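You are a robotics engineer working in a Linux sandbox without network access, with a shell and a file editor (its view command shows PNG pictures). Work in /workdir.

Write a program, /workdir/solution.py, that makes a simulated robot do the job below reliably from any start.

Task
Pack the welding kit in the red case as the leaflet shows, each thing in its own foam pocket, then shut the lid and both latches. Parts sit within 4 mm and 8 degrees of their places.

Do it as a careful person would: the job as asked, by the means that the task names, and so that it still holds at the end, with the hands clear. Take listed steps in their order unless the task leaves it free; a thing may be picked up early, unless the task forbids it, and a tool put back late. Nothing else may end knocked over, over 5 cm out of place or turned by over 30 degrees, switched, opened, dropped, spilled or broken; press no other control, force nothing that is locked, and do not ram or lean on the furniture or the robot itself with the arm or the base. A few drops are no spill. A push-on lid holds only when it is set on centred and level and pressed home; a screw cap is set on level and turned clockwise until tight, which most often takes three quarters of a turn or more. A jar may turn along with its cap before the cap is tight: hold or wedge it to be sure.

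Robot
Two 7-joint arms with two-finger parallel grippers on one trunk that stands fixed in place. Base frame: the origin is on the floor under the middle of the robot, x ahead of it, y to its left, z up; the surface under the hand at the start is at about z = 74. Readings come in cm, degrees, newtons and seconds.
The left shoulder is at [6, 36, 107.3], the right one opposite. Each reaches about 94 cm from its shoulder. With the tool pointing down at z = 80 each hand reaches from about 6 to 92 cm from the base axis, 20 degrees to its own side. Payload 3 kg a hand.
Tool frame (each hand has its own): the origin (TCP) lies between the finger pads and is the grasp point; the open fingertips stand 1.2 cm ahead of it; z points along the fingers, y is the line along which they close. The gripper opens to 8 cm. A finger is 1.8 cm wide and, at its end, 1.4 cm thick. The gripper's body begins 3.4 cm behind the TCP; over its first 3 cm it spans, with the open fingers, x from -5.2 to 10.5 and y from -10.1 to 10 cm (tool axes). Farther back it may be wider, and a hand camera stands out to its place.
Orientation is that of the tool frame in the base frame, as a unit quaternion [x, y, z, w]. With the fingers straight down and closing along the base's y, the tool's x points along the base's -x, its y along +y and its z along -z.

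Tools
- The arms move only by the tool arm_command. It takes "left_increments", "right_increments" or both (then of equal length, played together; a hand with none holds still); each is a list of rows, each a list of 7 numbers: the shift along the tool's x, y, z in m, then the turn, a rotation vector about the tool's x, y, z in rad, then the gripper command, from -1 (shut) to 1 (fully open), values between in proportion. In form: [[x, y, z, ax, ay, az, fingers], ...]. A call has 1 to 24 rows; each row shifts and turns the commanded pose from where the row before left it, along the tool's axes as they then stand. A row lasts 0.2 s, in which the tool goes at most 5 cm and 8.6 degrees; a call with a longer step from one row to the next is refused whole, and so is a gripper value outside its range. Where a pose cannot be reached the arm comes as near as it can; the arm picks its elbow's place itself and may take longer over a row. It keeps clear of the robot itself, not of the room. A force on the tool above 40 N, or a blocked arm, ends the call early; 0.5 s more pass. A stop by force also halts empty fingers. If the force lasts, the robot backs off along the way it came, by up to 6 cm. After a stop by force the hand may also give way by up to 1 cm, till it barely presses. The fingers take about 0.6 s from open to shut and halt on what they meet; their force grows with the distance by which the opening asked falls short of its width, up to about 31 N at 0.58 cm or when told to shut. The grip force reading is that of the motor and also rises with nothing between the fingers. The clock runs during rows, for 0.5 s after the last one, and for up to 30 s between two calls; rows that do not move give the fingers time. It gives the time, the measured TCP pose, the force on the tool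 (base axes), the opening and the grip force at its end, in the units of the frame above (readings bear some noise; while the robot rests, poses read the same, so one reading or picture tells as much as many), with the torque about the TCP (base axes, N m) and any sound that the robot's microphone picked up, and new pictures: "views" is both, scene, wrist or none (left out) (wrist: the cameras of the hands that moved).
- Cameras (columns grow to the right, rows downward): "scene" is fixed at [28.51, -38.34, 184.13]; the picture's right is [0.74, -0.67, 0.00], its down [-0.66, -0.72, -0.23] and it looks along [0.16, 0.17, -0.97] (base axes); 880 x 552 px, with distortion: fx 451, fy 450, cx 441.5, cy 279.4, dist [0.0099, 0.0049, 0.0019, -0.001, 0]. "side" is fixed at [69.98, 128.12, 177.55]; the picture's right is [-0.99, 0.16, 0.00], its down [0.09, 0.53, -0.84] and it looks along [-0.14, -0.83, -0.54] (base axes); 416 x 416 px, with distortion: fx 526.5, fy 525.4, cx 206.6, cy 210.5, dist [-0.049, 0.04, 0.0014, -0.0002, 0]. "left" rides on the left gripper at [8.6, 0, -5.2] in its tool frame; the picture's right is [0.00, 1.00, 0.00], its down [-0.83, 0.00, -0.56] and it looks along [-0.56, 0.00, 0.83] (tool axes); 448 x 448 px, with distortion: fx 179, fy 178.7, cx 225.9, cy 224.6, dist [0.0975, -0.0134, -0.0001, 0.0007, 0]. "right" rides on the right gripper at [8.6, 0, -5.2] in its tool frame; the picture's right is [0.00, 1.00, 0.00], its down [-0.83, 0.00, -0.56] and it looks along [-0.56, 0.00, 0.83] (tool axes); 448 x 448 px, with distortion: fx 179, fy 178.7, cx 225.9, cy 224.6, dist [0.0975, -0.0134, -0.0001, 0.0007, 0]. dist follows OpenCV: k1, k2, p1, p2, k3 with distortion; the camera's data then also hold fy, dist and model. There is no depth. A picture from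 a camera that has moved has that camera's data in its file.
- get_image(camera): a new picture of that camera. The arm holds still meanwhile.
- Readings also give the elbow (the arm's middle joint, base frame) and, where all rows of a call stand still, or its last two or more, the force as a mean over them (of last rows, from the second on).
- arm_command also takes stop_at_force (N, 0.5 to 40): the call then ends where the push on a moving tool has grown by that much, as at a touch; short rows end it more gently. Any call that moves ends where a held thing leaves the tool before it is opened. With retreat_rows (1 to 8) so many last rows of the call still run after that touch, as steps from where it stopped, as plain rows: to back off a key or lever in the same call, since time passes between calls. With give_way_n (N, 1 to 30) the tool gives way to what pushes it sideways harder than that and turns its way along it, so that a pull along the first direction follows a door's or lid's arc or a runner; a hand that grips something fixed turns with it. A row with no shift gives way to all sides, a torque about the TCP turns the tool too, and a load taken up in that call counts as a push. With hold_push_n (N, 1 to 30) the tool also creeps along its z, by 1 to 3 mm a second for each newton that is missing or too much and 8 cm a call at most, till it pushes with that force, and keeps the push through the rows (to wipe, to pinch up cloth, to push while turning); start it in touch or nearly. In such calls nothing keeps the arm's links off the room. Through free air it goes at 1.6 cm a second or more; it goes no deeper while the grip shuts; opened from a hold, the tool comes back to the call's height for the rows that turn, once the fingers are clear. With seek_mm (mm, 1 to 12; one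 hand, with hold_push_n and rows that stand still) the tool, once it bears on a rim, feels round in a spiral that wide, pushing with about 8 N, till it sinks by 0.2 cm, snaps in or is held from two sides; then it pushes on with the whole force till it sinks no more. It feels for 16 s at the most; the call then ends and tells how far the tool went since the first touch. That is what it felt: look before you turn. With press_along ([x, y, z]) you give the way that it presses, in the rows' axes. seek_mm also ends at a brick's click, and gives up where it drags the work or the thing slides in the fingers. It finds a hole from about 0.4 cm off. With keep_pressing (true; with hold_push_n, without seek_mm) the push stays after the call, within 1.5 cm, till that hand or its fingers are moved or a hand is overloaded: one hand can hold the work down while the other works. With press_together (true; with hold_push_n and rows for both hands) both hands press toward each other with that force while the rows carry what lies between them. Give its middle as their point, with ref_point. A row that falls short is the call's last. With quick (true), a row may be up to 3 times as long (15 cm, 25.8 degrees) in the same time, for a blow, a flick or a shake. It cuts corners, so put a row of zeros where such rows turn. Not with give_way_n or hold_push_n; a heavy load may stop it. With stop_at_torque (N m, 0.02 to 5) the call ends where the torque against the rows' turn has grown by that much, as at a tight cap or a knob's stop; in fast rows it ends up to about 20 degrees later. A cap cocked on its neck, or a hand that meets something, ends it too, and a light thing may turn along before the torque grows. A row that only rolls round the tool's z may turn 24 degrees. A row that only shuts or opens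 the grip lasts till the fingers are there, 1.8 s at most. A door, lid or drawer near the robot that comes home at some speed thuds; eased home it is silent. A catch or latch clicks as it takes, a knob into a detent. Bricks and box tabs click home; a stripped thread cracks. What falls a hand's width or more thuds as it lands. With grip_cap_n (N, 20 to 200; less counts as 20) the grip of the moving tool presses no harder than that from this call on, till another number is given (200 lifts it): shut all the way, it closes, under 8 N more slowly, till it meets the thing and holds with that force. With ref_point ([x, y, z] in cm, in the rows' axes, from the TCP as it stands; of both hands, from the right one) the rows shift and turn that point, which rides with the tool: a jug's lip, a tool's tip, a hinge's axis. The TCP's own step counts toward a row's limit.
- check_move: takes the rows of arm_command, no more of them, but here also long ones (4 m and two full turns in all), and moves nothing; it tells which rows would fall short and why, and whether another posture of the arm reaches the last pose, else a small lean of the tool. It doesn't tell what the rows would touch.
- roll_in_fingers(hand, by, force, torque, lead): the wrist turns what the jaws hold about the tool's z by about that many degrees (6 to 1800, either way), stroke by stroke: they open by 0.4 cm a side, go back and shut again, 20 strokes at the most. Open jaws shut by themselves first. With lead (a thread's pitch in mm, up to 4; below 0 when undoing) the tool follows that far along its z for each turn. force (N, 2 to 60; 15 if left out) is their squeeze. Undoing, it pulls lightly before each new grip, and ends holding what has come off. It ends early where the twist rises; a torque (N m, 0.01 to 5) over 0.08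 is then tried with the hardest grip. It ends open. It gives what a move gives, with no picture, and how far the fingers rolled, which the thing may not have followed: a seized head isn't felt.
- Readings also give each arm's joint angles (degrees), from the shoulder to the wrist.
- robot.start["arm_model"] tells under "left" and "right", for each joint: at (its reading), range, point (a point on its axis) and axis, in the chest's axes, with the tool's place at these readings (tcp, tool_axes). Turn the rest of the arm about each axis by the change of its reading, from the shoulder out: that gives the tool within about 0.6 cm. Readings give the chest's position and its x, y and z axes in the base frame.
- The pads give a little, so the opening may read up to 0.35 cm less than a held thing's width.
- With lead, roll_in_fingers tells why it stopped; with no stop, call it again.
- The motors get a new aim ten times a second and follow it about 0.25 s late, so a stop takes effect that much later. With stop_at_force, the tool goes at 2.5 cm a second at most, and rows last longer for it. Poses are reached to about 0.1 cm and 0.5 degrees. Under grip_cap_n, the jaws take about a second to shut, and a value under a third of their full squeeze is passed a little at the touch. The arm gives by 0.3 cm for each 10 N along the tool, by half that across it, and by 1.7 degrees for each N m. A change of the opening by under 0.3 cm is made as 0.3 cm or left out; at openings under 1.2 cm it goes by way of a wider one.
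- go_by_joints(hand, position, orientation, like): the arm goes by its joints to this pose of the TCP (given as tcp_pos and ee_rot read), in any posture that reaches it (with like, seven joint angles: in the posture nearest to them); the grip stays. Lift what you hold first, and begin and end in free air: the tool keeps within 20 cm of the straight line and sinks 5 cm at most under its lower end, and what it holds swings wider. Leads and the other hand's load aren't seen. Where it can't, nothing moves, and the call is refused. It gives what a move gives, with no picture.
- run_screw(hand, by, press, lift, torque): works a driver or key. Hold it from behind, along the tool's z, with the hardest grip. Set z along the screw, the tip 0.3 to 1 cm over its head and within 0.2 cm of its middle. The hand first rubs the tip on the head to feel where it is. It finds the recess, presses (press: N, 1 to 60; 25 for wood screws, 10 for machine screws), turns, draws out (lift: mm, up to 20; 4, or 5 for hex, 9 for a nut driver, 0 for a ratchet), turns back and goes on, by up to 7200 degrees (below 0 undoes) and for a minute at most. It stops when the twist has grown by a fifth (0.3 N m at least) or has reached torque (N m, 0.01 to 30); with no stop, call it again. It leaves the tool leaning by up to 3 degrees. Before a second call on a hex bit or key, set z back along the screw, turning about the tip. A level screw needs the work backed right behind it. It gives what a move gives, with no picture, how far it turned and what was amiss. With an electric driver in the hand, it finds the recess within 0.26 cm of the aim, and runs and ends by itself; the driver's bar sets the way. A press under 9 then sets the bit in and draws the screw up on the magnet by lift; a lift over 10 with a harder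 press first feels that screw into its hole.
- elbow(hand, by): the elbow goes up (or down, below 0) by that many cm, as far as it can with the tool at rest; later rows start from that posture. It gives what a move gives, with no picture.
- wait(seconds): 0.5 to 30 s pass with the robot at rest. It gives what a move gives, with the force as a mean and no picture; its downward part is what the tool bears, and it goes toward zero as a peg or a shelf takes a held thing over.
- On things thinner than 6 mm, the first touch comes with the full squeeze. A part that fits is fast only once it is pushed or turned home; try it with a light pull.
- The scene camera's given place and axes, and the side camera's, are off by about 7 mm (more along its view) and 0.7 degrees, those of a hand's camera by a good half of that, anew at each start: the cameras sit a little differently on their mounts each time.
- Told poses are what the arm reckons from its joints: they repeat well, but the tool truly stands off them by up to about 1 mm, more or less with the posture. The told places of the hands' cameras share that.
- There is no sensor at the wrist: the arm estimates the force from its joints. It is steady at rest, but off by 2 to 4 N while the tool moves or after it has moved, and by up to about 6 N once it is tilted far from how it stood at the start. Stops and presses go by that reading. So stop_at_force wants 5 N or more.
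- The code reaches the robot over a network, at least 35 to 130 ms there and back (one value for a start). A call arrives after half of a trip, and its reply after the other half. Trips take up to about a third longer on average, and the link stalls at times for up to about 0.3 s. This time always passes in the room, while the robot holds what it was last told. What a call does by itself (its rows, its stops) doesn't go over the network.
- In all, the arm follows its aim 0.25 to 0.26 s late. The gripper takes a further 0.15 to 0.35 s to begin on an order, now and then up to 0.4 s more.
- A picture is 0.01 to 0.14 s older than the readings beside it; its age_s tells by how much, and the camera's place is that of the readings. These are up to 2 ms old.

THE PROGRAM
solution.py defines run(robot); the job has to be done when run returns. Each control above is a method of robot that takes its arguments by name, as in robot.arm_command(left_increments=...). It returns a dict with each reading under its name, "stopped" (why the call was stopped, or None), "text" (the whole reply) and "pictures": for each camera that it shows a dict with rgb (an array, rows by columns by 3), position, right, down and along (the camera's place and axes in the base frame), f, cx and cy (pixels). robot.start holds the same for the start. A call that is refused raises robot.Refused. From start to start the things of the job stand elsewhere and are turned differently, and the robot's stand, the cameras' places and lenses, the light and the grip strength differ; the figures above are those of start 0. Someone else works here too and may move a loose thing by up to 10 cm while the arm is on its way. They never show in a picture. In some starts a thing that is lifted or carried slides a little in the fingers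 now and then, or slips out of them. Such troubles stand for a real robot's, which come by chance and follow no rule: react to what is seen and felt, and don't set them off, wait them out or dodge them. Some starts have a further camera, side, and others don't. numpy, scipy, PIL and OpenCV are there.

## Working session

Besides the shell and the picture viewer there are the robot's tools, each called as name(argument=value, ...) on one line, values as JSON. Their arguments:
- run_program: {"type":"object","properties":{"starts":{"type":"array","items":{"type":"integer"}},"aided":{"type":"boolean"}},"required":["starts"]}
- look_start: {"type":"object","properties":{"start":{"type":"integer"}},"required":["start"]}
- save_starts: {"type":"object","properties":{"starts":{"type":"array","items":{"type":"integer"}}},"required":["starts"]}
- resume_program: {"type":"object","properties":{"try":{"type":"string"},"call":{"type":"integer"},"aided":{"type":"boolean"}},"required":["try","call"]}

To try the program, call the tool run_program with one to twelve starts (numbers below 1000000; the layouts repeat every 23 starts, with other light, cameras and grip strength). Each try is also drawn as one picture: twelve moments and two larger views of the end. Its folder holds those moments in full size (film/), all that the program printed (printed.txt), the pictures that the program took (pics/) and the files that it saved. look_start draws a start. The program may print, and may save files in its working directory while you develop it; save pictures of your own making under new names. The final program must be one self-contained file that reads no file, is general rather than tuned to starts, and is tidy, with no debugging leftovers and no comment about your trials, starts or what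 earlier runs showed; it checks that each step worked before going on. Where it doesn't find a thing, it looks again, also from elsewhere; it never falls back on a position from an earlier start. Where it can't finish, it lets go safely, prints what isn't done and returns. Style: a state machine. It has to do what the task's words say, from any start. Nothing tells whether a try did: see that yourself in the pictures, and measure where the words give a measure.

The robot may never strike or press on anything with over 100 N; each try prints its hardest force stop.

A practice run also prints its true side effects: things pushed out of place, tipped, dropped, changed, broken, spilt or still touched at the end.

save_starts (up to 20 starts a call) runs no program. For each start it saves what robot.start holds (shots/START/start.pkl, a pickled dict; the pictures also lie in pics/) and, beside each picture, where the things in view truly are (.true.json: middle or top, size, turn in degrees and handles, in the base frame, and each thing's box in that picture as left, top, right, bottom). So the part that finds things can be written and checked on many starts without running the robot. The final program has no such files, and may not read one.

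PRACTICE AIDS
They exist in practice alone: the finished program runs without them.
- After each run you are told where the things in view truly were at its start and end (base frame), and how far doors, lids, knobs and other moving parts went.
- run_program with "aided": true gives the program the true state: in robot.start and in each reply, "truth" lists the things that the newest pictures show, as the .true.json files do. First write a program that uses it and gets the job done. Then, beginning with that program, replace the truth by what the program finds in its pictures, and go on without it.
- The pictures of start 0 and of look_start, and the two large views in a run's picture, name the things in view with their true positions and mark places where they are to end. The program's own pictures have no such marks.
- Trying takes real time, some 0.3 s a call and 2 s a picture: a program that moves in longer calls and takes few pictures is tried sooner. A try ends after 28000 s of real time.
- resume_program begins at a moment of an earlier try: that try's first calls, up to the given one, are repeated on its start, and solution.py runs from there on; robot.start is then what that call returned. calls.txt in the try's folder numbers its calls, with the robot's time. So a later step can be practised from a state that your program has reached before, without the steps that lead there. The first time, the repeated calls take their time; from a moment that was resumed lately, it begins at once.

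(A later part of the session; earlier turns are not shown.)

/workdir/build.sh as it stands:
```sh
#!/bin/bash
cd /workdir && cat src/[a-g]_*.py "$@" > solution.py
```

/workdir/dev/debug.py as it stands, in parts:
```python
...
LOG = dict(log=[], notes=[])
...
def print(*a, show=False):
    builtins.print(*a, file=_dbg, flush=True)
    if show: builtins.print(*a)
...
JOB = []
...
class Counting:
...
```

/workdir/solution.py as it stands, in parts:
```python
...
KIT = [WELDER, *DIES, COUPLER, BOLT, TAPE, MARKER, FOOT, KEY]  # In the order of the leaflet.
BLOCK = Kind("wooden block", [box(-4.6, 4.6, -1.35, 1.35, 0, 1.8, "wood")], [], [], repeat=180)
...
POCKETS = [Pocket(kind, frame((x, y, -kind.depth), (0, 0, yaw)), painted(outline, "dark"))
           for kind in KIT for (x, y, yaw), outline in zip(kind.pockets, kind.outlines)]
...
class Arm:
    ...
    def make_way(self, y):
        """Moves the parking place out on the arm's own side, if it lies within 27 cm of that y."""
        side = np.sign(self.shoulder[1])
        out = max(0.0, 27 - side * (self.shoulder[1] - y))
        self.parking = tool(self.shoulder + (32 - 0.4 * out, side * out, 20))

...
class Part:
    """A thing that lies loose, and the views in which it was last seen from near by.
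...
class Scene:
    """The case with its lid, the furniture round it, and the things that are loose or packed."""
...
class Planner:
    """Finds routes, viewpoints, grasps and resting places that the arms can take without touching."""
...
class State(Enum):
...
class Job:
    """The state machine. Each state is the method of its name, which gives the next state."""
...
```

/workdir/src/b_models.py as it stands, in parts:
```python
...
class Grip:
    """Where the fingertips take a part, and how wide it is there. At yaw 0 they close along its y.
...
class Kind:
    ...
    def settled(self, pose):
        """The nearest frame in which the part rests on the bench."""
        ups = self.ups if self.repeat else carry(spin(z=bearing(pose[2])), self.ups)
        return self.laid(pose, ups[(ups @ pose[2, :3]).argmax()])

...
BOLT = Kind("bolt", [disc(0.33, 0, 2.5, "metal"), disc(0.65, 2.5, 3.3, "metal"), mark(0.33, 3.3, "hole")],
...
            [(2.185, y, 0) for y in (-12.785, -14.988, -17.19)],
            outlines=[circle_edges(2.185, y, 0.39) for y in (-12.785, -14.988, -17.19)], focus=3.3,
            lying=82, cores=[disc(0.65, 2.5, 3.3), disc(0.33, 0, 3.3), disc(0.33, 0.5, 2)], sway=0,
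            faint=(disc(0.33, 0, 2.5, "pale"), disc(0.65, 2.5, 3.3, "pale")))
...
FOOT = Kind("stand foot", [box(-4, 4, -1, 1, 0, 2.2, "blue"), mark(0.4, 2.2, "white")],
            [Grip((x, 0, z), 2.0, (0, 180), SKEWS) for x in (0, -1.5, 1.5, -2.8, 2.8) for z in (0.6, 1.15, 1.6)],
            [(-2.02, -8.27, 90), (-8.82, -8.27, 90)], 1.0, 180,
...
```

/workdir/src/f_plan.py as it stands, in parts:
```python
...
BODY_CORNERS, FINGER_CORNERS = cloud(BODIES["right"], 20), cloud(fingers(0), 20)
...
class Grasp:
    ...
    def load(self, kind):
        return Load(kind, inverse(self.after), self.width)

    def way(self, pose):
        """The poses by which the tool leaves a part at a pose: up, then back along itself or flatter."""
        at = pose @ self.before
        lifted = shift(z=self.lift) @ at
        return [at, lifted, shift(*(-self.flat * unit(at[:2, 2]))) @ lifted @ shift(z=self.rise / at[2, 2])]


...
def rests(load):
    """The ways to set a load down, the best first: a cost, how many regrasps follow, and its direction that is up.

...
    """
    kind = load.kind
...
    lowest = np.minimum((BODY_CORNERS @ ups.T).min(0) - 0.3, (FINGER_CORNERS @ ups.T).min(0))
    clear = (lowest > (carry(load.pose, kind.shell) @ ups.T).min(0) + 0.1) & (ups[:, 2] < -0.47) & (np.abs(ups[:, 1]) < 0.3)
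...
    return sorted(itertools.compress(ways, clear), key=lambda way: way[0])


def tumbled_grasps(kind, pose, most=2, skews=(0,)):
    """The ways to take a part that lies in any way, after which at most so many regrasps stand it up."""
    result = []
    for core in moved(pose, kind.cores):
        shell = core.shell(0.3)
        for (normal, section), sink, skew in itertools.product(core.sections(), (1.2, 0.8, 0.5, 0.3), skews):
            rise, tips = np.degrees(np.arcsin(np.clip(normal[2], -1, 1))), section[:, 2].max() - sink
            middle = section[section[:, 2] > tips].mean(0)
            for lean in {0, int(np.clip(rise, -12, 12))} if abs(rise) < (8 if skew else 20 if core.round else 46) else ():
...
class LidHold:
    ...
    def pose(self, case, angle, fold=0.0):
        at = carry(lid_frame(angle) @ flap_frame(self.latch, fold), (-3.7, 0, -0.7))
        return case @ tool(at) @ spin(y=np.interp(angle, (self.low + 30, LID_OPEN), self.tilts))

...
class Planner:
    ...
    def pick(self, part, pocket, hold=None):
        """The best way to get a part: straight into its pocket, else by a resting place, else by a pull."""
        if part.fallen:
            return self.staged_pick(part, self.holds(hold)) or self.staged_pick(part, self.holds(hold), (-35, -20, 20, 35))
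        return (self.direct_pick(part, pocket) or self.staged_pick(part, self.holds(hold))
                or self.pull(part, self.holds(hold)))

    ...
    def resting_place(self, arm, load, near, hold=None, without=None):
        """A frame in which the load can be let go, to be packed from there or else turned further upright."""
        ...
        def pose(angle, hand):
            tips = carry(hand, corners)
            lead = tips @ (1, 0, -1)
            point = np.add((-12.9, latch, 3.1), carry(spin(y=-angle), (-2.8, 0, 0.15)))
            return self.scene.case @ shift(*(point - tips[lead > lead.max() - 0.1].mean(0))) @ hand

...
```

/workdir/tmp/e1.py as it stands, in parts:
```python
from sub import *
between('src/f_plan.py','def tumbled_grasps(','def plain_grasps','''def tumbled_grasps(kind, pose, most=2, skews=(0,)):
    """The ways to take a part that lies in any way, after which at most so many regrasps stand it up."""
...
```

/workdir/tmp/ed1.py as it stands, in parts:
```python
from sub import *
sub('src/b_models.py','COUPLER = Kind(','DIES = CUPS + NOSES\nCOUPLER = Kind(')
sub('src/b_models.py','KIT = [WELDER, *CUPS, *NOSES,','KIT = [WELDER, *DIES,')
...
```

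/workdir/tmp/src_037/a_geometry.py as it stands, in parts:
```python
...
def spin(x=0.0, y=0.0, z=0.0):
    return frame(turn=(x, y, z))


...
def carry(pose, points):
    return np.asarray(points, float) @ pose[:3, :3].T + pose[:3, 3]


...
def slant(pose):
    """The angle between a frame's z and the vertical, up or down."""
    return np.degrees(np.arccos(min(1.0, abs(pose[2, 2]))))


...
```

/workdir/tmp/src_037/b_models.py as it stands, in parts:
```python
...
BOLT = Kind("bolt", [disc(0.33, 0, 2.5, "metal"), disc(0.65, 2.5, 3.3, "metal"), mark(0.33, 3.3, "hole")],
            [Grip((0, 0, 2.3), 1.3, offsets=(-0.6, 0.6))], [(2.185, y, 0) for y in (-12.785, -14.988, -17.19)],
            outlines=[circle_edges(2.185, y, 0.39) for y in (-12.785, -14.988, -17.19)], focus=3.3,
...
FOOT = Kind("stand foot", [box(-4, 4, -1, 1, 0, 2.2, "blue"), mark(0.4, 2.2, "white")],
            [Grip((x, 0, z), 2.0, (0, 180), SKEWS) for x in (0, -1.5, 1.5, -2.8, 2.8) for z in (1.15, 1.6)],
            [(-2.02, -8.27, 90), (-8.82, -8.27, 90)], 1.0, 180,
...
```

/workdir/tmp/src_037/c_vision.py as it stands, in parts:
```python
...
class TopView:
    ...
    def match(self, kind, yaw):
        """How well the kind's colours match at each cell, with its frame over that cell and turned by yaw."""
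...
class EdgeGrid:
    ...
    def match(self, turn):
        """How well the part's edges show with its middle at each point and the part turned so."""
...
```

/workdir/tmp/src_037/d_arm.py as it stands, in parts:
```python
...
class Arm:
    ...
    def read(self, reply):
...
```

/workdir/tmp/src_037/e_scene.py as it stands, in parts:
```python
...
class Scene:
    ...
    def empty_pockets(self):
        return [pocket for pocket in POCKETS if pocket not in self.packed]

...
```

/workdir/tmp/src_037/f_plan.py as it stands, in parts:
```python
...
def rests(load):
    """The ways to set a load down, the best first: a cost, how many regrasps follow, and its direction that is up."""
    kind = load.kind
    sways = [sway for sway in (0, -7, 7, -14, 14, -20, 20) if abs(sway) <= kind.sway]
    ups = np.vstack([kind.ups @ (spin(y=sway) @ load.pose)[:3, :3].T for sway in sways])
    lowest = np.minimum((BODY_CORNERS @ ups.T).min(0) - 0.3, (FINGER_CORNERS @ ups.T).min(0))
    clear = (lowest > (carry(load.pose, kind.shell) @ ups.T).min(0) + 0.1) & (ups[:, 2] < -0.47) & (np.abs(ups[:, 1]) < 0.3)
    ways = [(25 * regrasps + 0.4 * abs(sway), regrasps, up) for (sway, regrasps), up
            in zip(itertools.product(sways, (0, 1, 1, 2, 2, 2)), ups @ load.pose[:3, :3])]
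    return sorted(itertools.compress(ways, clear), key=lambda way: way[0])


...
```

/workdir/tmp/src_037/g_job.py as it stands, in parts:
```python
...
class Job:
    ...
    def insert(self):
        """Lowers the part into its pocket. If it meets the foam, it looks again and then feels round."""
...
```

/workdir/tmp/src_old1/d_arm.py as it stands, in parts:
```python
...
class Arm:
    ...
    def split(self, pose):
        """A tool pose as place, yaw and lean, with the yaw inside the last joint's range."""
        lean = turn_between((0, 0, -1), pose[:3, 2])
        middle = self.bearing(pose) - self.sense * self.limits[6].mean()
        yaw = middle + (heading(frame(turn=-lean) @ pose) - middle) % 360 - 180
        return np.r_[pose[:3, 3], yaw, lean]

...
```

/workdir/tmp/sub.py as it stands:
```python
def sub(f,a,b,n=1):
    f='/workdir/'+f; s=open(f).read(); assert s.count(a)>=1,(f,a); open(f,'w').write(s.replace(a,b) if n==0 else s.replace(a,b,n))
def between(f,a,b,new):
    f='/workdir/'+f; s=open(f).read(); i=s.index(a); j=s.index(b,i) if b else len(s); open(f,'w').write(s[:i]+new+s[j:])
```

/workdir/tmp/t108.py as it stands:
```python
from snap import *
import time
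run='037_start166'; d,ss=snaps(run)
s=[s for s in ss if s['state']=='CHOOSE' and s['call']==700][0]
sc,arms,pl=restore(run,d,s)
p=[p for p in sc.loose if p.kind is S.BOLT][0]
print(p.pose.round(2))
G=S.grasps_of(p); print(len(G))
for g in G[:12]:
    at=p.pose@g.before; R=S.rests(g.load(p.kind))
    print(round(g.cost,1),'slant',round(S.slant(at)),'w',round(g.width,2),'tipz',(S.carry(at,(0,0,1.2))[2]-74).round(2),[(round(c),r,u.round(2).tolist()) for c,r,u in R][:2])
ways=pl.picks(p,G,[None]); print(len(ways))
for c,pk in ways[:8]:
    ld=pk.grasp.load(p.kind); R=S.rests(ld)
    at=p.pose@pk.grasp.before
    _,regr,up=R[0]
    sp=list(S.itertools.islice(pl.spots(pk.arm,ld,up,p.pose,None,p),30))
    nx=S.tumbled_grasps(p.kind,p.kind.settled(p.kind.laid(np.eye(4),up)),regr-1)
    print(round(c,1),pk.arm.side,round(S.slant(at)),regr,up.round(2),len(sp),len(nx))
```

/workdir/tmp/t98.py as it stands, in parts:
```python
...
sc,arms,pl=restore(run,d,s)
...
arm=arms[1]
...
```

```bash
cd /workdir; python - <<'E'
import sys; sys.path.insert(0,'tmp')
from sub import sub
sub('src/b_models.py','[Grip((0, 0, 2.3), 1.3, offsets=(-0.6, 0.6))], [(2.185, y, 0) for y in (-12.785, -14.988, -17.19)],',
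 '[Grip((0, 0, z), 1.3, offsets=(-0.6, 0.6)) for z in (1.8, 2.3)],\n            [(2.185, y, 0) for y in (-12.785, -14.988, -17.19)],')
sub('src/b_models.py','for z in (1.15, 1.6)]','for z in (0.6, 1.15, 1.6)]')
sub('src/f_plan.py','''    """The ways to set a load down, the best first: a cost, how many regrasps follow, and its direction that is up."""
    kind = load.kind
    sways = [sway for sway in (0, -7, 7, -14, 14, -20, 20) if abs(sway) <= kind.sway]
    ups = np.vstack([kind.ups @ (spin(y=sway) @ load.pose)[:3, :3].T for sway in sways])
''','''    """The ways to set a load down, the best first: a cost, how many regrasps follow, and its direction that is up.

    A bolt that is head down may be let go so far aslant that it tips onto its side.
    """
    kind = load.kind
    stances = [(sway, regrasps, up) for sway in (0, -7, 7, -14, 14, -20, 20) if abs(sway) <= kind.sway
               for regrasps, up in zip((0, 1, 1, 2, 2, 2), kind.ups @ load.pose[:3, :3].T)]
    stances += [(sway, 1, -load.pose[:3, 2]) for sway in (-55, 55) if kind is BOLT]
    ups = np.array([sideways(sway) @ up for sway, _, up in stances])
''')
sub('src/f_plan.py','''    ways = [(25 * regrasps + 0.4 * abs(sway), regrasps, up) for (sway, regrasps), up
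            in zip(itertools.product(sways, (0, 1, 1, 2, 2, 2)), ups @ load.pose[:3, :3])]
''','''    ways = [(25 * regrasps + 0.4 * min(abs(sway), 20), regrasps, up)
            for (sway, regrasps, _), up in zip(stances, ups @ load.pose[:3, :3])]
''')
E
grep -n 'def spin' -A6 src/a_geometry.py; grep -n 'def frame' -A10 src/a_geometry.py
```

```text
36:def spin(x=0.0, y=0.0, z=0.0):
37-    return frame(turn=(x, y, z))
38-
39-
40-def inverse(pose):
41-    return np.linalg.inv(pose)
42-
24:def frame(at=(0, 0, 0), turn=(0, 0, 0)):
25-    """The frame at a point, turned by a rotation vector."""
26-    result = np.eye(4)
27-    result[:3, :3] = cv2.Rodrigues(np.radians(np.asarray(turn, float)))[0]
28-    result[:3, 3] = at
29-    return result
30-
31-
32-def shift(x=0.0, y=0.0, z=0.0):
33-    return frame((x, y, z))
34-
```

```bash
cd /workdir; python - <<'E'
import sys; sys.path.insert(0,'tmp')
from sub import sub,between
s=open('src/f_plan.py').read()
a=s.index("    stances = [(sway, regrasps, up) for sway"); b=s.index("def tumbled_grasps")
s=s[:a]+'''    stances = [(sway, regrasps, side) for sway in (0, -7, 7, -14, 14, -20, 20) if abs(sway) <= kind.sway
               for side, regrasps in enumerate((0, 1, 1, 2, 2, 2))]
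    sways, regrasps, sides = np.transpose(stances + [(-55, 1, -1), (55, 1, -1)] * (kind is BOLT))
    ups = Rotation.from_rotvec(np.outer(sways, (0, 1, 0)), degrees=True).apply(kind.ups[sides] @ load.pose[:3, :3].T)
    lowest = np.minimum((BODY_CORNERS @ ups.T).min(0) - 0.3, (FINGER_CORNERS @ ups.T).min(0))
    clear = (lowest > (carry(load.pose, kind.shell) @ ups.T).min(0) + 0.1) & (ups[:, 2] < -0.47) & (np.abs(ups[:, 1]) < 0.3)
    ways = zip(25 * regrasps + 0.4 * np.abs(sways), regrasps, ups @ load.pose[:3, :3])
    return sorted(itertools.compress(ways, clear), key=lambda way: way[0])


'''+s[b:]
open('src/f_plan.py','w').write(s)
E
./build.sh dev/debug.py; cd tmp; python t108.py; cat >> t108.py <<'E'
t=time.time(); pk=pl.pick(p,sc.empty_pockets()[0]); print(pk and (pk.arm.side,S.slant(p.pose@pk.grasp.before)),time.time()-t)
sp=pl.resting_place(pk.arm,pk.grasp.load(p.kind),p.pose,None,p); print(sp.round(2),S.slant(sp@pk.grasp.after), p.kind.settled(sp).round(2))
E
python t108.py | tail -12
```

```text
[[ -1.   -0.3  -0.   41.4]
 [ -0.3   1.    0.  -41.8]
 [  0.    0.   -1.   77.3]
 [  0.    0.    0.    1. ]]
6096
47.6 slant 0 w 0.66 tipz 2.11 [(47, np.int64(1), [0.82, -0.0, -0.57]), (50, np.int64(2), [-0.0, 0.0, -1.0])]
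47.6 slant 0 w 0.66 tipz 2.11 [(47, np.int64(1), [0.82, 0.0, -0.57]), (50, np.int64(2), [0.0, -0.0, -1.0])]
47.6 slant 0 w 0.65 tipz 2.11 [(47, np.int64(1), [0.82, -0.0, -0.57]), (50, np.int64(2), [-0.0, 0.0, -1.0])]
47.6 slant 0 w 0.61 tipz 2.11 [(47, np.int64(1), [0.82, -0.0, -0.57]), (50, np.int64(2), [-0.0, 0.0, -1.0])]
47.6 slant 0 w 0.65 tipz 2.11 [(47, np.int64(1), [0.82, 0.0, -0.57]), (50, np.int64(2), [0.0, -0.0, -1.0])]
47.6 slant 0 w 0.61 tipz 2.11 [(47, np.int64(1), [0.82, 0.0, -0.57]), (50, np.int64(2), [0.0, -0.0, -1.0])]
47.6 slant 0 w 0.61 tipz 2.11 [(47, np.int64(1), [0.82, -0.0, -0.57]), (50, np.int64(2), [-0.0, 0.0, -1.0])]
47.6 slant 0 w 0.65 tipz 2.11 [(47, np.int64(1), [0.82, -0.0, -0.57]), (50, np.int64(2), [0.0, 0.0, -1.0])]
47.6 slant 0 w 0.61 tipz 2.11 [(47, np.int64(1), [0.82, 0.0, -0.57]), (50, np.int64(2), [0.0, -0.0, -1.0])]
47.6 slant 0 w 0.65 tipz 2.11 [(47, np.int64(1), [0.82, 0.0, -0.57]), (50, np.int64(2), [-0.0, -0.0, -1.0])]
47.6 slant 0 w 0.66 tipz 2.11 [(47, np.int64(1), [0.82, -0.0, -0.57]), (50, np.int64(2), [-0.0, 0.0, -1.0])]
47.6 slant 0 w 0.66 tipz 2.11 [(47, np.int64(1), [0.82, -0.0, -0.57]), (50, np.int64(2), [0.0, 0.0, -1.0])]
447
49.5 right 0 1 [ 0.8 -0.  -0.6] 30 180
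49.5 right 0 1 [ 0.8 -0.  -0.6] 30 180
49.6 right 0 1 [ 0.8 -0.  -0.6] 30 180
49.6 right 0 1 [ 0.8 -0.  -0.6] 30 180
49.7 right 0 1 [ 0.8 -0.  -0.6] 30 180
49.7 right 0 1 [ 0.8 -0.  -0.6] 30 180
49.7 right 0 1 [ 0.8 -0.  -0.6] 30 180
49.7 right 0 1 [ 0.8 -0.  -0.6] 30 180
49.7 right 0 1 [ 0.8 -0.  -0.6] 30 180
49.7 right 0 1 [ 0.8 -0.  -0.6] 30 180
49.7 right 0 1 [ 0.8 -0.  -0.6] 30 180
49.7 right 0 1 [ 0.8 -0.  -0.6] 30 180
('right', np.float64(8.537736462515939e-07)) 6.482082366943359
[[ -0.4  -0.7  -0.6  37.5]
 [ -0.4   0.7  -0.6 -38.2]
 [  0.8  -0.   -0.6  76.4]
 [  0.    0.    0.    1. ]] 54.99097948352071 [[  0.1  -0.7  -0.7  37.7]
 [  0.1   0.7  -0.7 -38. ]
 [  1.   -0.    0.1  74.3]
 [  0.    0.    0.    1. ]]
```

```bash
cd /workdir; sed -n '698,703p' runs/037_start166/calls.txt | cut -c1-200; tail -2 runs/037_start166/calls.txt | cut -c1-200; cat > tmp/mkresume.py <<'E'
import sys,pickle,base64,zlib,numpy as np
run,call=sys.argv[1],int(sys.argv[2])
d=pickle.load(open(f'/workdir/runs/{run}/log.pkl','rb'))
s=[s for s in d['snaps'] if s['state']=='CHOOSE' and s['call']==call][-1]
st=pickle.load(open(f"/workdir/shots/{int(run.split('start')[1])%23}/start.pkl",'rb'))
for p in st['pictures'].values(): p.pop('rgb')
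def plain(x):
    if isinstance(x,np.ndarray): return x.tolist()
    if isinstance(x,np.generic): return x.item()
    if isinstance(x,dict): return {k:plain(v) for k,v in x.items()}
    if isinstance(x,(list,tuple)): return [plain(v) for v in x]
    return x
data=plain(dict(s=s,start=st,mounts=d['mounts'],cameras=d['cameras']))
open('/workdir/dev/resume.py','w').write(f'''

DATA = {data!r}
def run(robot):
    c = Counting(robot); real = robot.start; c.start = DATA['start']; s = DATA['s']; A = np.array
    job = Job(c); JOB[:] = [job]
    for a in job.arms:
        a.read(real); a.aim = a.pose; a.opening = min(a.width, 8); a.mount = A(DATA['mounts'][a.side]); a.camera = A(DATA['cameras'][a.side])
    sc = job.scene = Scene(A(s['case'])); sc.bench = A(s['bench']); sc.lid = s['lid']; sc.folds = dict(s['folds'])
    K = {{k.name: k for k in KIT + [BLOCK]}}
    sc.loose = [Part(K[n], A(p), staged=st) for n, p, st in s['loose']]
    sc.packed = {{POCKETS[i]: A(p) for i, p in s['packed'].items()}}
    job.planner = Planner(sc, job.arms); job.arms[0].make_way(sc.bench[1, 3]); job.resume = State.CHOOSE
    job.find_case = lambda: State.CHOOSE
    try: job.run()
    finally:
        LOG.update(case=sc.bench, mounts={{a.side: a.mount for a in job.arms}}, cameras={{a.side: a.camera for a in job.arms}})
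        pickle.dump(LOG, open('log.pkl', 'wb'))
''')
E
python tmp/mkresume.py 037_start166 700; ./build.sh dev/debug.py dev/resume.py; python -c "import ast;ast.parse(open('solution.py').read())"
```

```text
698 1560.2 s arm_command
699 1563.2 s go_by_joints
700 1564.1 s arm_command
701 1596.1 s arm_command
702 1598.1 s arm_command
703 1599.4 s go_by_joints
908 2374.4 s go_by_joints
909 2377.4 s go_by_joints
```

resume_program(try="037_start166", call=700, aided=true)

```text
start 166: the program ran to its end; ended at 2658 s after 483 calls; force stops 0; side effects: none; picture: runs/038_start166/film.png
truly, at the start (base frame, cm): finished welder with tied flex middle [42.9, -43.0, 76.9], turned 180.0 degrees; small cup die middle [28.3, 4.0, 75.5], turned -32.0 degrees; small nose die middle [35.2, 16.5, 75.7], turned -155.0 degrees; medium cup die middle [52.2, 24.0, 75.6], turned 24.0 degrees; medium nose die middle [53.9, 17.0, 75.8], turned 155.0 degrees; large cup die middle [39.7, 23.1, 75.7], turned -109.0 degrees; large nose die middle [68.6, 26.1, 75.9], turned 161.0 degrees; die bolt middle [30.6, 28.1, 75.6], turned -33.0 degrees; die bolt middle [36.9, 37.6, 75.6], turned -172.0 degrees; die bolt middle [30.5, 19.5, 75.6], turned 98.0 degrees; white trial coupler middle [61.8, 24.0, 75.7], turned 60.0 degrees; white trial coupler middle [42.5, 13.7, 75.7], turned -9.0 degrees; blue stand foot middle [65.9, 8.5, 75.1], turned -6.0 degrees; blue stand foot middle [49.2, 30.3, 75.1], turned -162.0 degrees; yellow tape measure middle [30.3, -33.3, 75.3], turned 71.0 degrees; pipe marker middle [73.0, -18.2, 74.7], turned -145.0 degrees
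truly, at the end (base frame, cm): finished welder with tied flex middle [52.1, -5.7, 77.5], turned -90.0 degrees; small cup die middle [43.3, 6.7, 76.1], turned -124.0 degrees; small nose die middle [37.8, 6.6, 76.3], turned -154.0 degrees; medium cup die middle [43.3, 1.4, 76.2], turned 24.0 degrees; medium nose die middle [37.9, 1.3, 76.4], turned 155.0 degrees; large cup die middle [43.2, -4.7, 76.3], turned -109.0 degrees; large nose die middle [37.9, -4.7, 76.5], turned 161.0 degrees; die bolt middle [48.7, -24.1, 76.2], turned -138.0 degrees; die bolt middle [48.8, -26.2, 76.2], turned 139.0 degrees; die bolt middle [48.7, -21.9, 76.2], turned 99.0 degrees; white trial coupler middle [49.4, 6.8, 76.3], turned 121.0 degrees; white trial coupler middle [49.4, 3.2, 76.3], turned -144.0 degrees; blue stand foot middle [44.6, -17.5, 76.3], turned -90.0 degrees; blue stand foot middle [37.7, -17.4, 76.3], turned 90.0 degrees; yellow tape measure middle [54.2, -24.0, 76.3], turned -91.0 degrees; pipe marker middle [40.9, -10.2, 76.2], turned -90.0 degrees
```

```bash
cd /workdir; d=$(ls -d runs/038*); echo $d; cut -c1-200 $d/debug.txt | head -90
```

```text
runs/038_start166
[1564s cpu1 call0] FIND_CASE 
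[1564s cpu1 call0] CHOOSE woodenblo(-10,39,0) tapemeasu(-16,-24,71) standfoot(3,39,18) key(18,-25,-82) marker(0,28,-165) standfoot(14,40,30) bolt(-5,-33)
[1564s cpu8 call0] INSPECT bolt [ -5.1 -32.7] right yaw-7 slant0 skew22 open1.8 lid105.0  
[1564s cpu8 call0] CHOOSE 
[1564s cpu8 call0] TRACE 
   #7 guess 0.60 n843 d[-0.02 -0.02  0.21] r[ -9.3 179.    0.5] z77.21 t179
   #7 traced 0.62 n1210 d[ 0.02 -0.05  0.22] r[   7.1 -179.1   -1.9] z77.22 t179
[1620s cpu32 call18] CHOOSE woodenblo(-10,39,0) tapemeasu(-16,-24,71) standfoot(3,39,18) key(18,-25,-82) marker(0,28,-165) standfoot(14,40,30) bolt(-5,-33)
[1620s cpu39 call18] PICK bolt [ -5.1 -32.7] right yaw-4 slant0 skew4 open1.9 lid105.0  
   #8 load 0.89 n31 d[0.06 0.04 0.01] r[0. 0. 0.]
[1649s cpu39 call24] SET_DOWN 
   #9 load 0.52 n31 d[-0. -0.  0.] r[-0.  0.  0.]
   #9 load 0.70 n11 d[ 0.1   0.   -0.23] r[  0.  -16.1  -0.1]
[1659s cpu41 call30] SET_DOWN 
   #10 load 0.83 n11 d[0. 0. 0.] r[ 0. -0.  0.]
      call47 arm_command [] stopped in row 13 (right hand): the force on the tool changed by as much as was asked; the commanded pose now lies on the row's line, as far along as the tool got
   set d[ 0.03  0.   -0.07] r[0.1 0.  0.1] F[0.4 0.3 2.1] w0.53 q[  -7.   22.    0.  159.   -7.  -17. -181.] ()
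[1697s cpu44 call49] CHOOSE 
[1697s cpu44 call49] TRACE 
   #18 guess 0.55 n872 d[1.2  0.08 0.25] r[  0.9 179.1  -0.4] z77.25 t179
   #18 traced 0.53 n1206 d[1.21 0.03 0.25] r[ -5.2 179.7   1.8] z77.25 t179
[1751s cpu71 call67] CHOOSE woodenblo(-10,39,0) tapemeasu(-16,-24,71) standfoot(3,39,18) key(18,-25,-82) marker(0,28,-165) standfoot(14,40,30) bolt(1,-30)
[1751s cpu80 call67] PICK bolt [  1.2 -29.9] right yaw6 slant0 skew1 open1.9 lid105.0  
   #19 load 0.86 n29 d[0.12 0.02 0.02] r[0. 0. 0.]
[1786s cpu80 call73] SET_DOWN 
   #20 load 0.75 n29 d[-0.01 -0.    0.  ] r[-0.  0.  0.]
      call92 arm_command [] stopped in row 14 (right hand): the force on the tool changed by as much as was asked; the commanded pose now lies on the row's line, as far along as the tool got
   set d[-0.02 -0.04 -0.08] r[-0.2  0.1 -0.1] F[-2.1  1.6  2.8] w0.55 q[ 76.  44.  -7. 108. -85.  47. -35.] ()
[1829s cpu83 call94] CHOOSE 
[1829s cpu83 call94] TRACE 
   #28 guess 0.53 n1003 d[-2.8   0.11 -2.53] r[ 0.3 85.6 -3.9] z74.47 t86
   #28 traced 0.57 n1372 d[-2.77  0.11 -2.63] r[ 0.7 82.6 -5.2] z74.37 t83
[1893s cpu114 call119] CHOOSE woodenblo(-10,39,0) tapemeasu(-16,-24,71) standfoot(3,39,18) key(18,-25,-82) marker(0,28,-165) standfoot(14,40,30) bolt(-11,28)
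[1893s cpu119 call119] PICK bolt [-10.8  28.1] left yaw177 slant22 skew177 open2.5 lid105.0  
   #29 load 0.73 n23 d[ 0.01 -0.02  0.01] r[0. 0. 0.]
[1922s cpu119 call125] SET_DOWN 
   #30 load 0.76 n22 d[-0.  0.  0.] r[-0. -0.  0.]
      call142 arm_command [] stopped in row 14 (left hand): the force on the tool changed by as much as was asked; the commanded pose now lies on the row's line, as far along as the tool got
   set d[ 0.03 -0.01 -0.04] r[-0.1 -0.1 -0.2] F[ 0.7 -0.9 -0.9] w1.18 q[ -0.  26.   8. 148.  93.  56.   7.] ()
[1964s cpu122 call144] CHOOSE woodenblo(-10,39,0) tapemeasu(-16,-24,71) standfoot(3,39,18) key(18,-25,-82) marker(0,28,-165) standfoot(14,40,30) bolt(-6,26)
[1964s cpu124 call144] INSPECT bolt [-6. 26.] left yaw-0 slant0 skew0 open2.5 lid105.0 direct 
   #31 inspect 0.93 n53 d[ 0.05 -0.03 -0.  ] r[ 0. -0.  0.] z74.00 t0
[1973s cpu124 call149] PICK bolt [-5.9 26. ] left yaw0 slant0 skew0 open2.5 lid105.0 direct 
   #32 hover 0.78 n151 d[-0.    0.   -0.04] r[-0. -0.  0.] z73.96 t0
   #32 last 0.69 n98 d[ 0. -0. -0.] r[-0. -0.  0.] z73.95 t0
   #33 load 0.74 n49 d[0.   0.03 0.01] r[-0. -0.  0.]
[1985s cpu125 call156] INSERT 
   #34 load 0.75 n49 d[-0.    0.01 -0.  ] r[ 0. -0. -0.]
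   #34 case 1.00 n275 d[-0.13 -0.15 -0.  ] r[-0.1  0.  -0. ] z76.14 t0
   down d[0.01 0.01 0.03] r[ 0.1 -0.1  0.3] F[ 0.  -0.5  4. ] w1.2 q[ 54.  61.   3.  68.  -3.  52. -33.] (False, 0.0)
[2025s cpu125 call178] CHECK 
   #35 check 0.96 n61 d[ 0.    0.   -0.05] r[-0.4 -0.3  0. ] z74.51 t1
[2026s cpu125 call179] CHOOSE 
[2026s cpu126 call179] INSPECT tape measure [-16.1 -24.2] right yaw161 slant22 skew0 open6.1 lid105.0 direct 
   #36 inspect 0.87 n61 d[-0.02  0.09 -0.  ] r[0. 0. 0.] z73.96 t0
[2039s cpu127 call187] PICK tape measure [-16.2 -24.1] right yaw161 slant22 skew0 open6.1 lid105.0 direct 
   #37 hover 0.79 n146 d[-0.   -0.01 -0.02] r[-0.   0.   0.1] z73.94 t0
   #37 last 0.79 n85 d[-0.03 -0.   -0.01] r[-0.   0.   0.4] z73.93 t0
   #38 load 0.71 n68 d[0.   0.01 0.04] r[ 0.1 -0.   2.2]
[2054s cpu127 call194] INSERT 
   #39 load 0.64 n68 d[-0.  0. -0.] r[-0.  0. -0.]
   #39 case 0.84 n82 d[0.03 0.16 0.06] r[ 0.1 -0.   0.2] z76.20 t0
   down d[ 0.04 -0.    0.73] r[ 0.1 -0.   0.3] F[2.2 0.1 2.4] w4.94 q[ 25.  27.  -2. 146.  31. -15.  -6.] (False, 0.7)
[2090s cpu128 call215] CHECK 
   #40 check 0.95 n67 d[ 0.06  0.02 -0.05] r[-0.3  0.5 -1. ] z74.94 t1
[2091s cpu128 call216] CHOOSE 
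[2091s cpu130 call216] INSPECT marker [-0. 28.] left yaw-75 slant0 skew0 open2.7 lid105.0 direct 
   #41 inspect 0.86 n44 d[ 0.04 -0.04 -0.  ] r[0. 0. 4.] z74.02 t0
[2105s cpu131 call223] PICK marker [ 0. 28.] left yaw-71 slant0 skew0 open2.7 lid105.0 direct 
   #42 hover 0.80 n107 d[ 0.01 -0.02 -0.02] r[ 0.  0. -0.] z74.00 t0
   #42 last 0.79 n62 d[ 0.01 -0.02 -0.  ] r[ 0.  0. -0.] z74.00 t0
   #43 load 0.85 n30 d[ 0.    0.01 -0.02] r[-0.  0.  0.]
[2117s cpu131 call230] INSERT 
   #44 load 0.79 n30 d[ 0.   -0.01 -0.  ] r[0. 0. 0.]
   #44 case 1.00 n240 d[-0.03 -0.15  0.02] r[-0.  0. -0.] z76.21 t0
   down d[ 0.01 -0.02  0.33] r[-0.2  0.   0. ] F[-0.1 -1.7  0.2] w1.42 q[ 53.  34.   0. 119.   0.  26.  53.] (False, 0.3)
[2142s cpu131 call244] CHECK 
[2142s cpu131 call244] PRESS 
      call249 arm_command [] stopped in row 6 (left hand): the force on the tool changed by as much as was asked; the commanded pose now lies on the row's line, as far along as the tool got
   proud 0.06
[2154s cpu131 call250] CHOOSE 
[2154s cpu136 call250] INSPECT stand foot [14. 40.] left yaw-150 slant0 skew0 open3.2 lid105.0 direct 
   #45 inspect 1.00 n44 d[-0.03 -0.06 -0.  ] r[ 0.  -0.   0.1] z74.00 t0
[2170s cpu136 call255] PICK stand foot [14.  39.9] left yaw-150 slant0 skew0 open3.2 lid105.0 direct 
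   #46 hover 0.92 n108 d[-0.01  0.   -0.03] r[ 0.  -0.  -0.2] z73.97 t0
   #46 last 0.91 n64 d[-0.03 -0.01 -0.  ] r[ 0.  -0.  -0.1] z73.97 t0
   #47 load 0.94 n52 d[ 0.04 -0.02 -0.01] r[-0.   0.   0.4]
[2182s cpu137 call262] INSERT 
   #48 load 0.93 n52 d[ 0.01 -0.   -0.  ] r[-0.  0.  0.]
   #48 case 1.00 n166 d[ 0.03 -0.02  0.01] r[ 0.   0.  -0.2] z76.22 t0
```

```bash
cd /workdir; tail -n 42 runs/038_start166/debug.txt | cut -c1-170; cat > tmp/t110.py <<'E'
import glob,re
for f in sorted(glob.glob('/workdir/runs/03[4-9]_*/debug.txt')+glob.glob('/workdir/runs/04*/debug.txt')):
    L=open(f).read().split('\n'); name=''
    for i,l in enumerate(L[:-2]):
        if ' PICK ' in l: name=l.split('PICK ')[1].split(' [')[0]
        a=re.match(r'\s+#(\d+) load (\S+) n(\d+)',l); b=re.match(r'\s+#(\d+) load (\S+) n(\d+) (.*)',L[i+1])
        if a and b and a.group(1)==b.group(1) and float(b.group(2))>float(a.group(2))+0.1:
            print(f.split('/')[-2],name,a.group(2),a.group(3),'->',b.group(2),b.group(3),' '.join(b.group(4).split()))
E
python tmp/t110.py
```

```text
   #76 check 0.87 n82 d[ 0.05 -0.05  0.01] r[-1.2  0.  -0. ] z74.59 t1
   #76 check 0.93 n176 d[-0.09 -0.12  0.05] r[ 2.4 -0.2 -0. ] z74.63 t2
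   #76 check 0.96 n176 d[-0.1  -0.07  0.09] r[ 0.7 -0.3 -0. ] z74.67 t1
   #76 check 0.94 n127 d[-0.    0.   -0.05] r[-0.5 -0.6  0. ] z74.52 t1
   #76 check 0.95 n125 d[ 0.   -0.01 -0.07] r[ 0.  -0.4  0. ] z74.50 t0
   #76 check 0.95 n121 d[ 0.02  0.01 -0.05] r[-0.2 -0.   0. ] z74.52 t0
   #76 check 0.86 n124 d[ 0.02  0.03 -0.08] r[ 1.   0.8 -0.8] z74.90 t1
   #76 check 0.87 n143 d[-0.03 -0.04  0.09] r[ 2.7 -0.  -0.2] z75.57 t3
   #76 check 0.90 n93 d[ 0.02 -0.04 -0.01] r[0.9 1.6 0.5] z75.17 t2
   #76 check 0.89 n84 d[-0.01  0.03 -0.03] r[ 0.3 -0.7 -0.4] z75.14 t1
   #76 check 0.67 n138 d[-0.04  0.03 -0.11] r[ 3.9 -1.5  0.2] z75.33 t4
[2530s cpu185 call427] PRESS 
      call432 arm_command [] stopped in row 6 (right hand): the force on the tool changed by as much as was asked; the commanded pose now lies on the row's line, as far a
   proud 0.0
[2551s cpu185 call433] CHOOSE woodenblo(-10,39,0)
[2551s cpu185 call433] REVIEW 
   #79 case 0.58 n1048 d[-0.    0.01 -0.  ] r[ 0. -0. -0.] z76.18 t0
   #79 check 0.83 n310 d[ 0.02 -0.16  0.11] r[ 0.3  0.4 -0.2] z74.68 t1
   #79 check 0.79 n135 d[-0.03 -0.07  0.15] r[1.2 1.8 0. ] z74.73 t2
   #79 check 0.87 n170 d[-0.04 -0.06  0.18] r[2.3 1.3 0. ] z74.76 t3
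   #79 check 0.85 n214 d[-0.02 -0.    0.14] r[ 1.8 -0.5 -0. ] z74.72 t2
   #79 check 0.89 n45 d[ 0.01 -0.05 -0.27] r[ 0.9 -0.3  0. ] z74.32 t1
   #79 check 0.87 n92 d[ 0.06 -0.1   0.08] r[1.4 0.3 0. ] z74.66 t1
   #79 check 0.90 n84 d[ 0.08 -0.08  0.09] r[-1.2 -0.1 -0. ] z74.67 t1
   #79 check 0.89 n176 d[-0.09 -0.11  0.06] r[ 3.3 -0.6 -0. ] z74.64 t3
   #79 check 0.96 n176 d[-0.11 -0.08  0.12] r[ 1.2 -0.3 -0. ] z74.70 t1
   #79 check 0.91 n127 d[ 0.    0.   -0.06] r[-0.4 -0.7  0. ] z74.51 t1
   #79 check 0.96 n126 d[ 0.01  0.   -0.05] r[ 0.  -0.6  0. ] z74.52 t1
   #79 check 0.97 n122 d[ 0.03  0.01 -0.03] r[-0.6 -0.5 -0. ] z74.54 t1
   #79 check 0.85 n128 d[ 0.01  0.01 -0.09] r[ 0.8  1.3 -0.6] z74.88 t2
   #79 check 0.76 n143 d[-0.02 -0.08  0.13] r[ 3.   0.1 -0. ] z75.61 t3
   #79 check 0.91 n94 d[ 0.03 -0.05 -0.02] r[1.  1.9 0.5] z75.15 t2
   #79 check 0.90 n84 d[ 0.01  0.02 -0.08] r[ 0.1 -0.9 -0. ] z75.10 t1
   #79 check 0.67 n138 d[-0.05  0.02 -0.18] r[ 4.8 -1.9  0.2] z75.27 t5
[2575s cpu189 call446] SHUT 
   #80 case 0.53 n706 d[ 0.05 -0.03  0.  ] r[-0. -0. -0.] z76.18 t0
   gap -0.1937437962362054
[2607s cpu190 call459] LATCH 
      call466 arm_command ['heard: click'] None
[2629s cpu191 call469] LATCH 
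      call478 arm_command ['heard: click'] None
The kit is packed, the lid shut and both latches closed.
034_start116 tape measure 0.30 68 -> 0.80 66 d[ 0.12 -0.01 -0.32] r[0.1 3.8 1.2]
034_start116 stand foot 0.50 52 -> 0.95 52 d[ 0.13 -0. -0.19] r[-0. -2.1 0. ]
034_start116 stand foot 0.37 52 -> 0.93 52 d[ 0.14 0. -0.27] r[-0. -3.9 -0. ]
034_start117 bolt 0.35 48 -> 0.58 53 d[0.07 0.05 0.01] r[-0. -1.6 -0. ]
034_start117 stand foot 0.55 52 -> 0.94 52 d[ 0.1 -0. -0.18] r[-0. -2.3 -0. ]
034_start117 key 0.44 69 -> 0.73 67 d[-0.15 0.02 0.1 ] r[-0.1 6.5 0.2]
034_start118 coupler 0.00 13 -> 0.15 44 d[ 0. 0. -0.42] r[-0. 0.1 -0. ]
034_start118 stand foot 0.68 52 -> 0.94 52 d[-0.02 0.01 0.09] r[-0.1 2.2 -0.4]
034_start118 stand foot 0.74 52 -> 0.94 52 d[-0.06 -0. 0.11] r[-0. 1.6 0. ]
034_start119 marker 0.42 45 -> 0.80 48 d[-0.62 0.03 -0.05] r[-0.1 4.3 -0.8]
034_start119 key 0.32 48 -> 0.50 49 d[ 0.03 -0. -0.13] r[-0.1 -2.8 1.3]
034_start120 marker 0.18 29 -> 0.78 28 d[ 0.08 -0.01 -0.36] r[0. 3.1 2.5]
034_start120 bolt 0.39 38 -> 0.50 25 d[0.07 0.03 1.1 ] r[-0. 12.4 -3.2]
034_start120 bolt 0.19 48 -> 0.55 47 d[-0.02 -0.05 -0.04] r[ 0.1 -2.3 0.1]
034_start123 large nose die 0.36 55 -> 0.85 59 d[ 0.04 -0. -0.55] r[-0. 1.2 0. ]
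034_start123 stand foot 0.29 35 -> 0.86 32 d[-0.05 -0.01 -0.96] r[ 0.1 6.8 -0.4]
034_start131 stand foot 0.29 30 -> 0.42 31 d[ 0.06 0. -0.41] r[-0. 1.3 -0.9]
034_start131 coupler 0.42 64 -> 0.57 64 d[0. 0. 0.11] r[-0. -1.2 -0. ]
034_start133 welder 0.15 128 -> 0.67 149 d[ 0.22 -0.01 -0.4 ] r[ 0.1 -3.5 0.1]
034_start133 medium cup die 0.61 83 -> 0.73 83 d[ 0.14 -0. -0.09] r[-0.1 0.2 0. ]
034_start133 key 0.36 51 -> 0.51 50 d[ 0.02 -0.01 0.31] r[ 0.2 -5.2 -1.1]
036_start124 key 0.01 33 -> 0.99 35 d[0.01 0.02 0.22] r[-0. 2. -0.6]
036_start138 bolt 0.34 52 -> 0.57 53 d[-0.07 -0.05 0.07] r[ 0.2 0.1 -0. ]
036_start144 key 0.31 79 -> 0.99 76 d[-0.4 -0.01 -0.09] r[ 0.1 -0.6 -0.5]
036_start144 key 0.40 77 -> 0.80 78 d[ 0.1 0.01 -0.22] r[ 0.1 -3.6 -0.4]
036_start145 bolt 0.36 50 -> 0.46 50 d[ 0.07 -0.03 0.04] r[ 0. -2.8 0. ]
036_start145 key 0.39 67 -> 0.73 69 d[ 0.04 0.01 -0.14] r[ 0. -4.1 -0.2]
036_start149 medium cup die 0.40 82 -> 0.81 82 d[ 0.13 0. -0.21] r[-0. -0.1 -0. ]
036_start149 bolt 0.46 45 -> 0.65 43 d[ 0.08 0.03 -0.02] r[-0. -1. -0.]
036_start150 stand foot 0.61 43 -> 0.95 44 d[ 0.06 0. -0.19] r[-0. 0.2 0.3]
036_start151 bolt 0.35 51 -> 0.55 51 d[ 0. -0.07 0.09] r[ 0.2 -1.6 0. ]
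036_start152 small cup die 0.67 82 -> 0.89 81 d[ 0.17 0. -0.09] r[ 0.1 -0.2 0. ]
036_start152 marker 0.17 19 -> 0.36 22 d[-0. 0. 0.11] r[-0. 1. -0.3]
036_start152 key 0.64 64 -> 0.79 64 d[ 0.08 0. -0.03] r[ 0.1 0.4 -0.1]
036_start153 stand foot 0.70 49 -> 0.96 48 d[-0.07 -0. 0.05] r[0. 4. 0.5]
036_start155 stand foot 0.21 49 -> 0.92 47 d[ 0.28 0.01 -0.38] r[-0. -5.4 -0.2]
036_start155 welder 0.13 94 -> 0.70 100 d[-0.07 0.02 -0.32] r[0.2 2.3 0.2]
036_start155 bolt 0.52 54 -> 0.65 45 d[ 0.05 -0.03 0.06] r[ 0. -2.8 0. ]
036_start155 stand foot 0.28 52 -> 0.95 52 d[ 0.21 -0.01 -0.35] r[ 0. -3.8 0.1]
036_start155 stand foot 0.35 44 -> 0.95 42 d[ 0.08 0. -0.34] r[-0. 0.6 0.5]
036_start155 key 0.09 43 -> 0.58 45 d[-0.04 -0.01 -0.19] r[ 0. 1.3 -1.8]
036_start157 large cup die 0.55 85 -> 0.74 85 d[ 0.17 0.01 -0.07] r[-0.1 -0.5 -0. ]
036_start157 bolt 0.33 46 -> 0.57 44 d[ 0.1 0.04 -0.03] r[-0. -1.3 -0. ]
036_start157 bolt 0.33 56 -> 0.58 55 d[0.09 0.04 0.02] r[-0.1 -0.8 -0. ]
036_start158 medium cup die 0.72 83 -> 0.84 83 d[ 0.12 -0. -0.06] r[-0.1 -0.2 0. ]
036_start158 coupler 0.43 64 -> 0.64 64 d[ 0.07 -0.02 -0.08] r[ 0.1 -0.3 -0. ]
036_start158 bolt 0.38 51 -> 0.54 50 d[-0. -0.03 0.15] r[ 0.1 -3.6 0.1]
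037_start163 stand foot 0.14 38 -> 0.92 39 d[-0.03 0.01 -0.25] r[ 0. 4. -1.9]
037_start164 stand foot 0.50 28 -> 1.00 26 d[ 0.02 0. -0.27] r[-0. -3.1 -0.5]
037_start164 coupler 0.08 14 -> 0.19 14 d[-0. 0. 0.26] r[0. 0.1 0. ]
037_start164 coupler 0.04 14 -> 0.51 57 d[-0.01 0. -0.1 ] r[ 0. -8.5 -0. ]
037_start165 key 0.44 48 -> 0.63 48 d[-0. 0. -0.03] r[ 0.1 -2.5 -0.1]
037_start166 coupler 0.39 64 -> 0.55 64 d[-0. 0.01 0.13] r[-0.1 -1.6 -0. ]
037_start171 coupler 0.45 64 -> 0.56 65 d[-0.03 -0. 0.11] r[ 0. -1.6 0. ]
037_start177 coupler 0.42 64 -> 0.60 64 d[-0.02 0.01 0.12] r[-0. -1.5 -0. ]
037_start177 stand foot 0.56 52 -> 0.95 52 d[ 0.07 -0.01 -0.15] r[ 0. -1.8 0.2]
037_start177 stand foot 0.77 52 -> 0.95 52 d[-0.04 -0.01 0.1 ] r[0. 1.6 0. ]
037_start177 stand foot 0.32 44 -> 0.95 42 d[ 0.06 0.01 -0.34] r[-0. 0.5 -0.1]
037_start179 medium cup die 0.64 84 -> 0.77 83 d[ 0.14 0. -0.07] r[-0.1 -0.3 -0. ]
037_start179 stand foot 0.22 52 -> 0.96 52 d[ 0.18 0. -0.28] r[-0. -4.2 0.1]
037_start182 key 0.44 41 -> 0.57 42 d[ 0.01 0.01 -0.02] r[-0.2 0.6 0.4]
037_start183 stand foot 0.62 34 -> 0.94 36 d[-0.06 -0. -0.27] r[-0. 4.5 0. ]
037_start183 welder 0.37 85 -> 0.73 91 d[-0.04 0.01 -0.16] r[-0. 1.2 0.1]
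037_start183 coupler 0.34 64 -> 0.54 64 d[-0.04 0.02 0.11] r[-0.1 -1.4 -0. ]
037_start183 bolt 0.37 55 -> 0.49 54 d[0.1 0.01 0.11] r[-0. -3.5 -0. ]
037_start183 key 0.55 79 -> 0.76 81 d[ 0.04 0.02 -0.19] r[-0. -3.6 0.2]
037_start183 key 0.43 81 -> 0.77 77 d[ 0.13 0. -0.28] r[-0. -4.4 0.2]
038_start166 bolt 0.52 31 -> 0.70 11 d[ 0.1 0. -0.23] r[ 0. -16.1 -0.1]
038_start166 key 0.62 66 -> 0.75 66 d[0.03 0.01 0.07] r[ 0. -2.4 -0.3]
```

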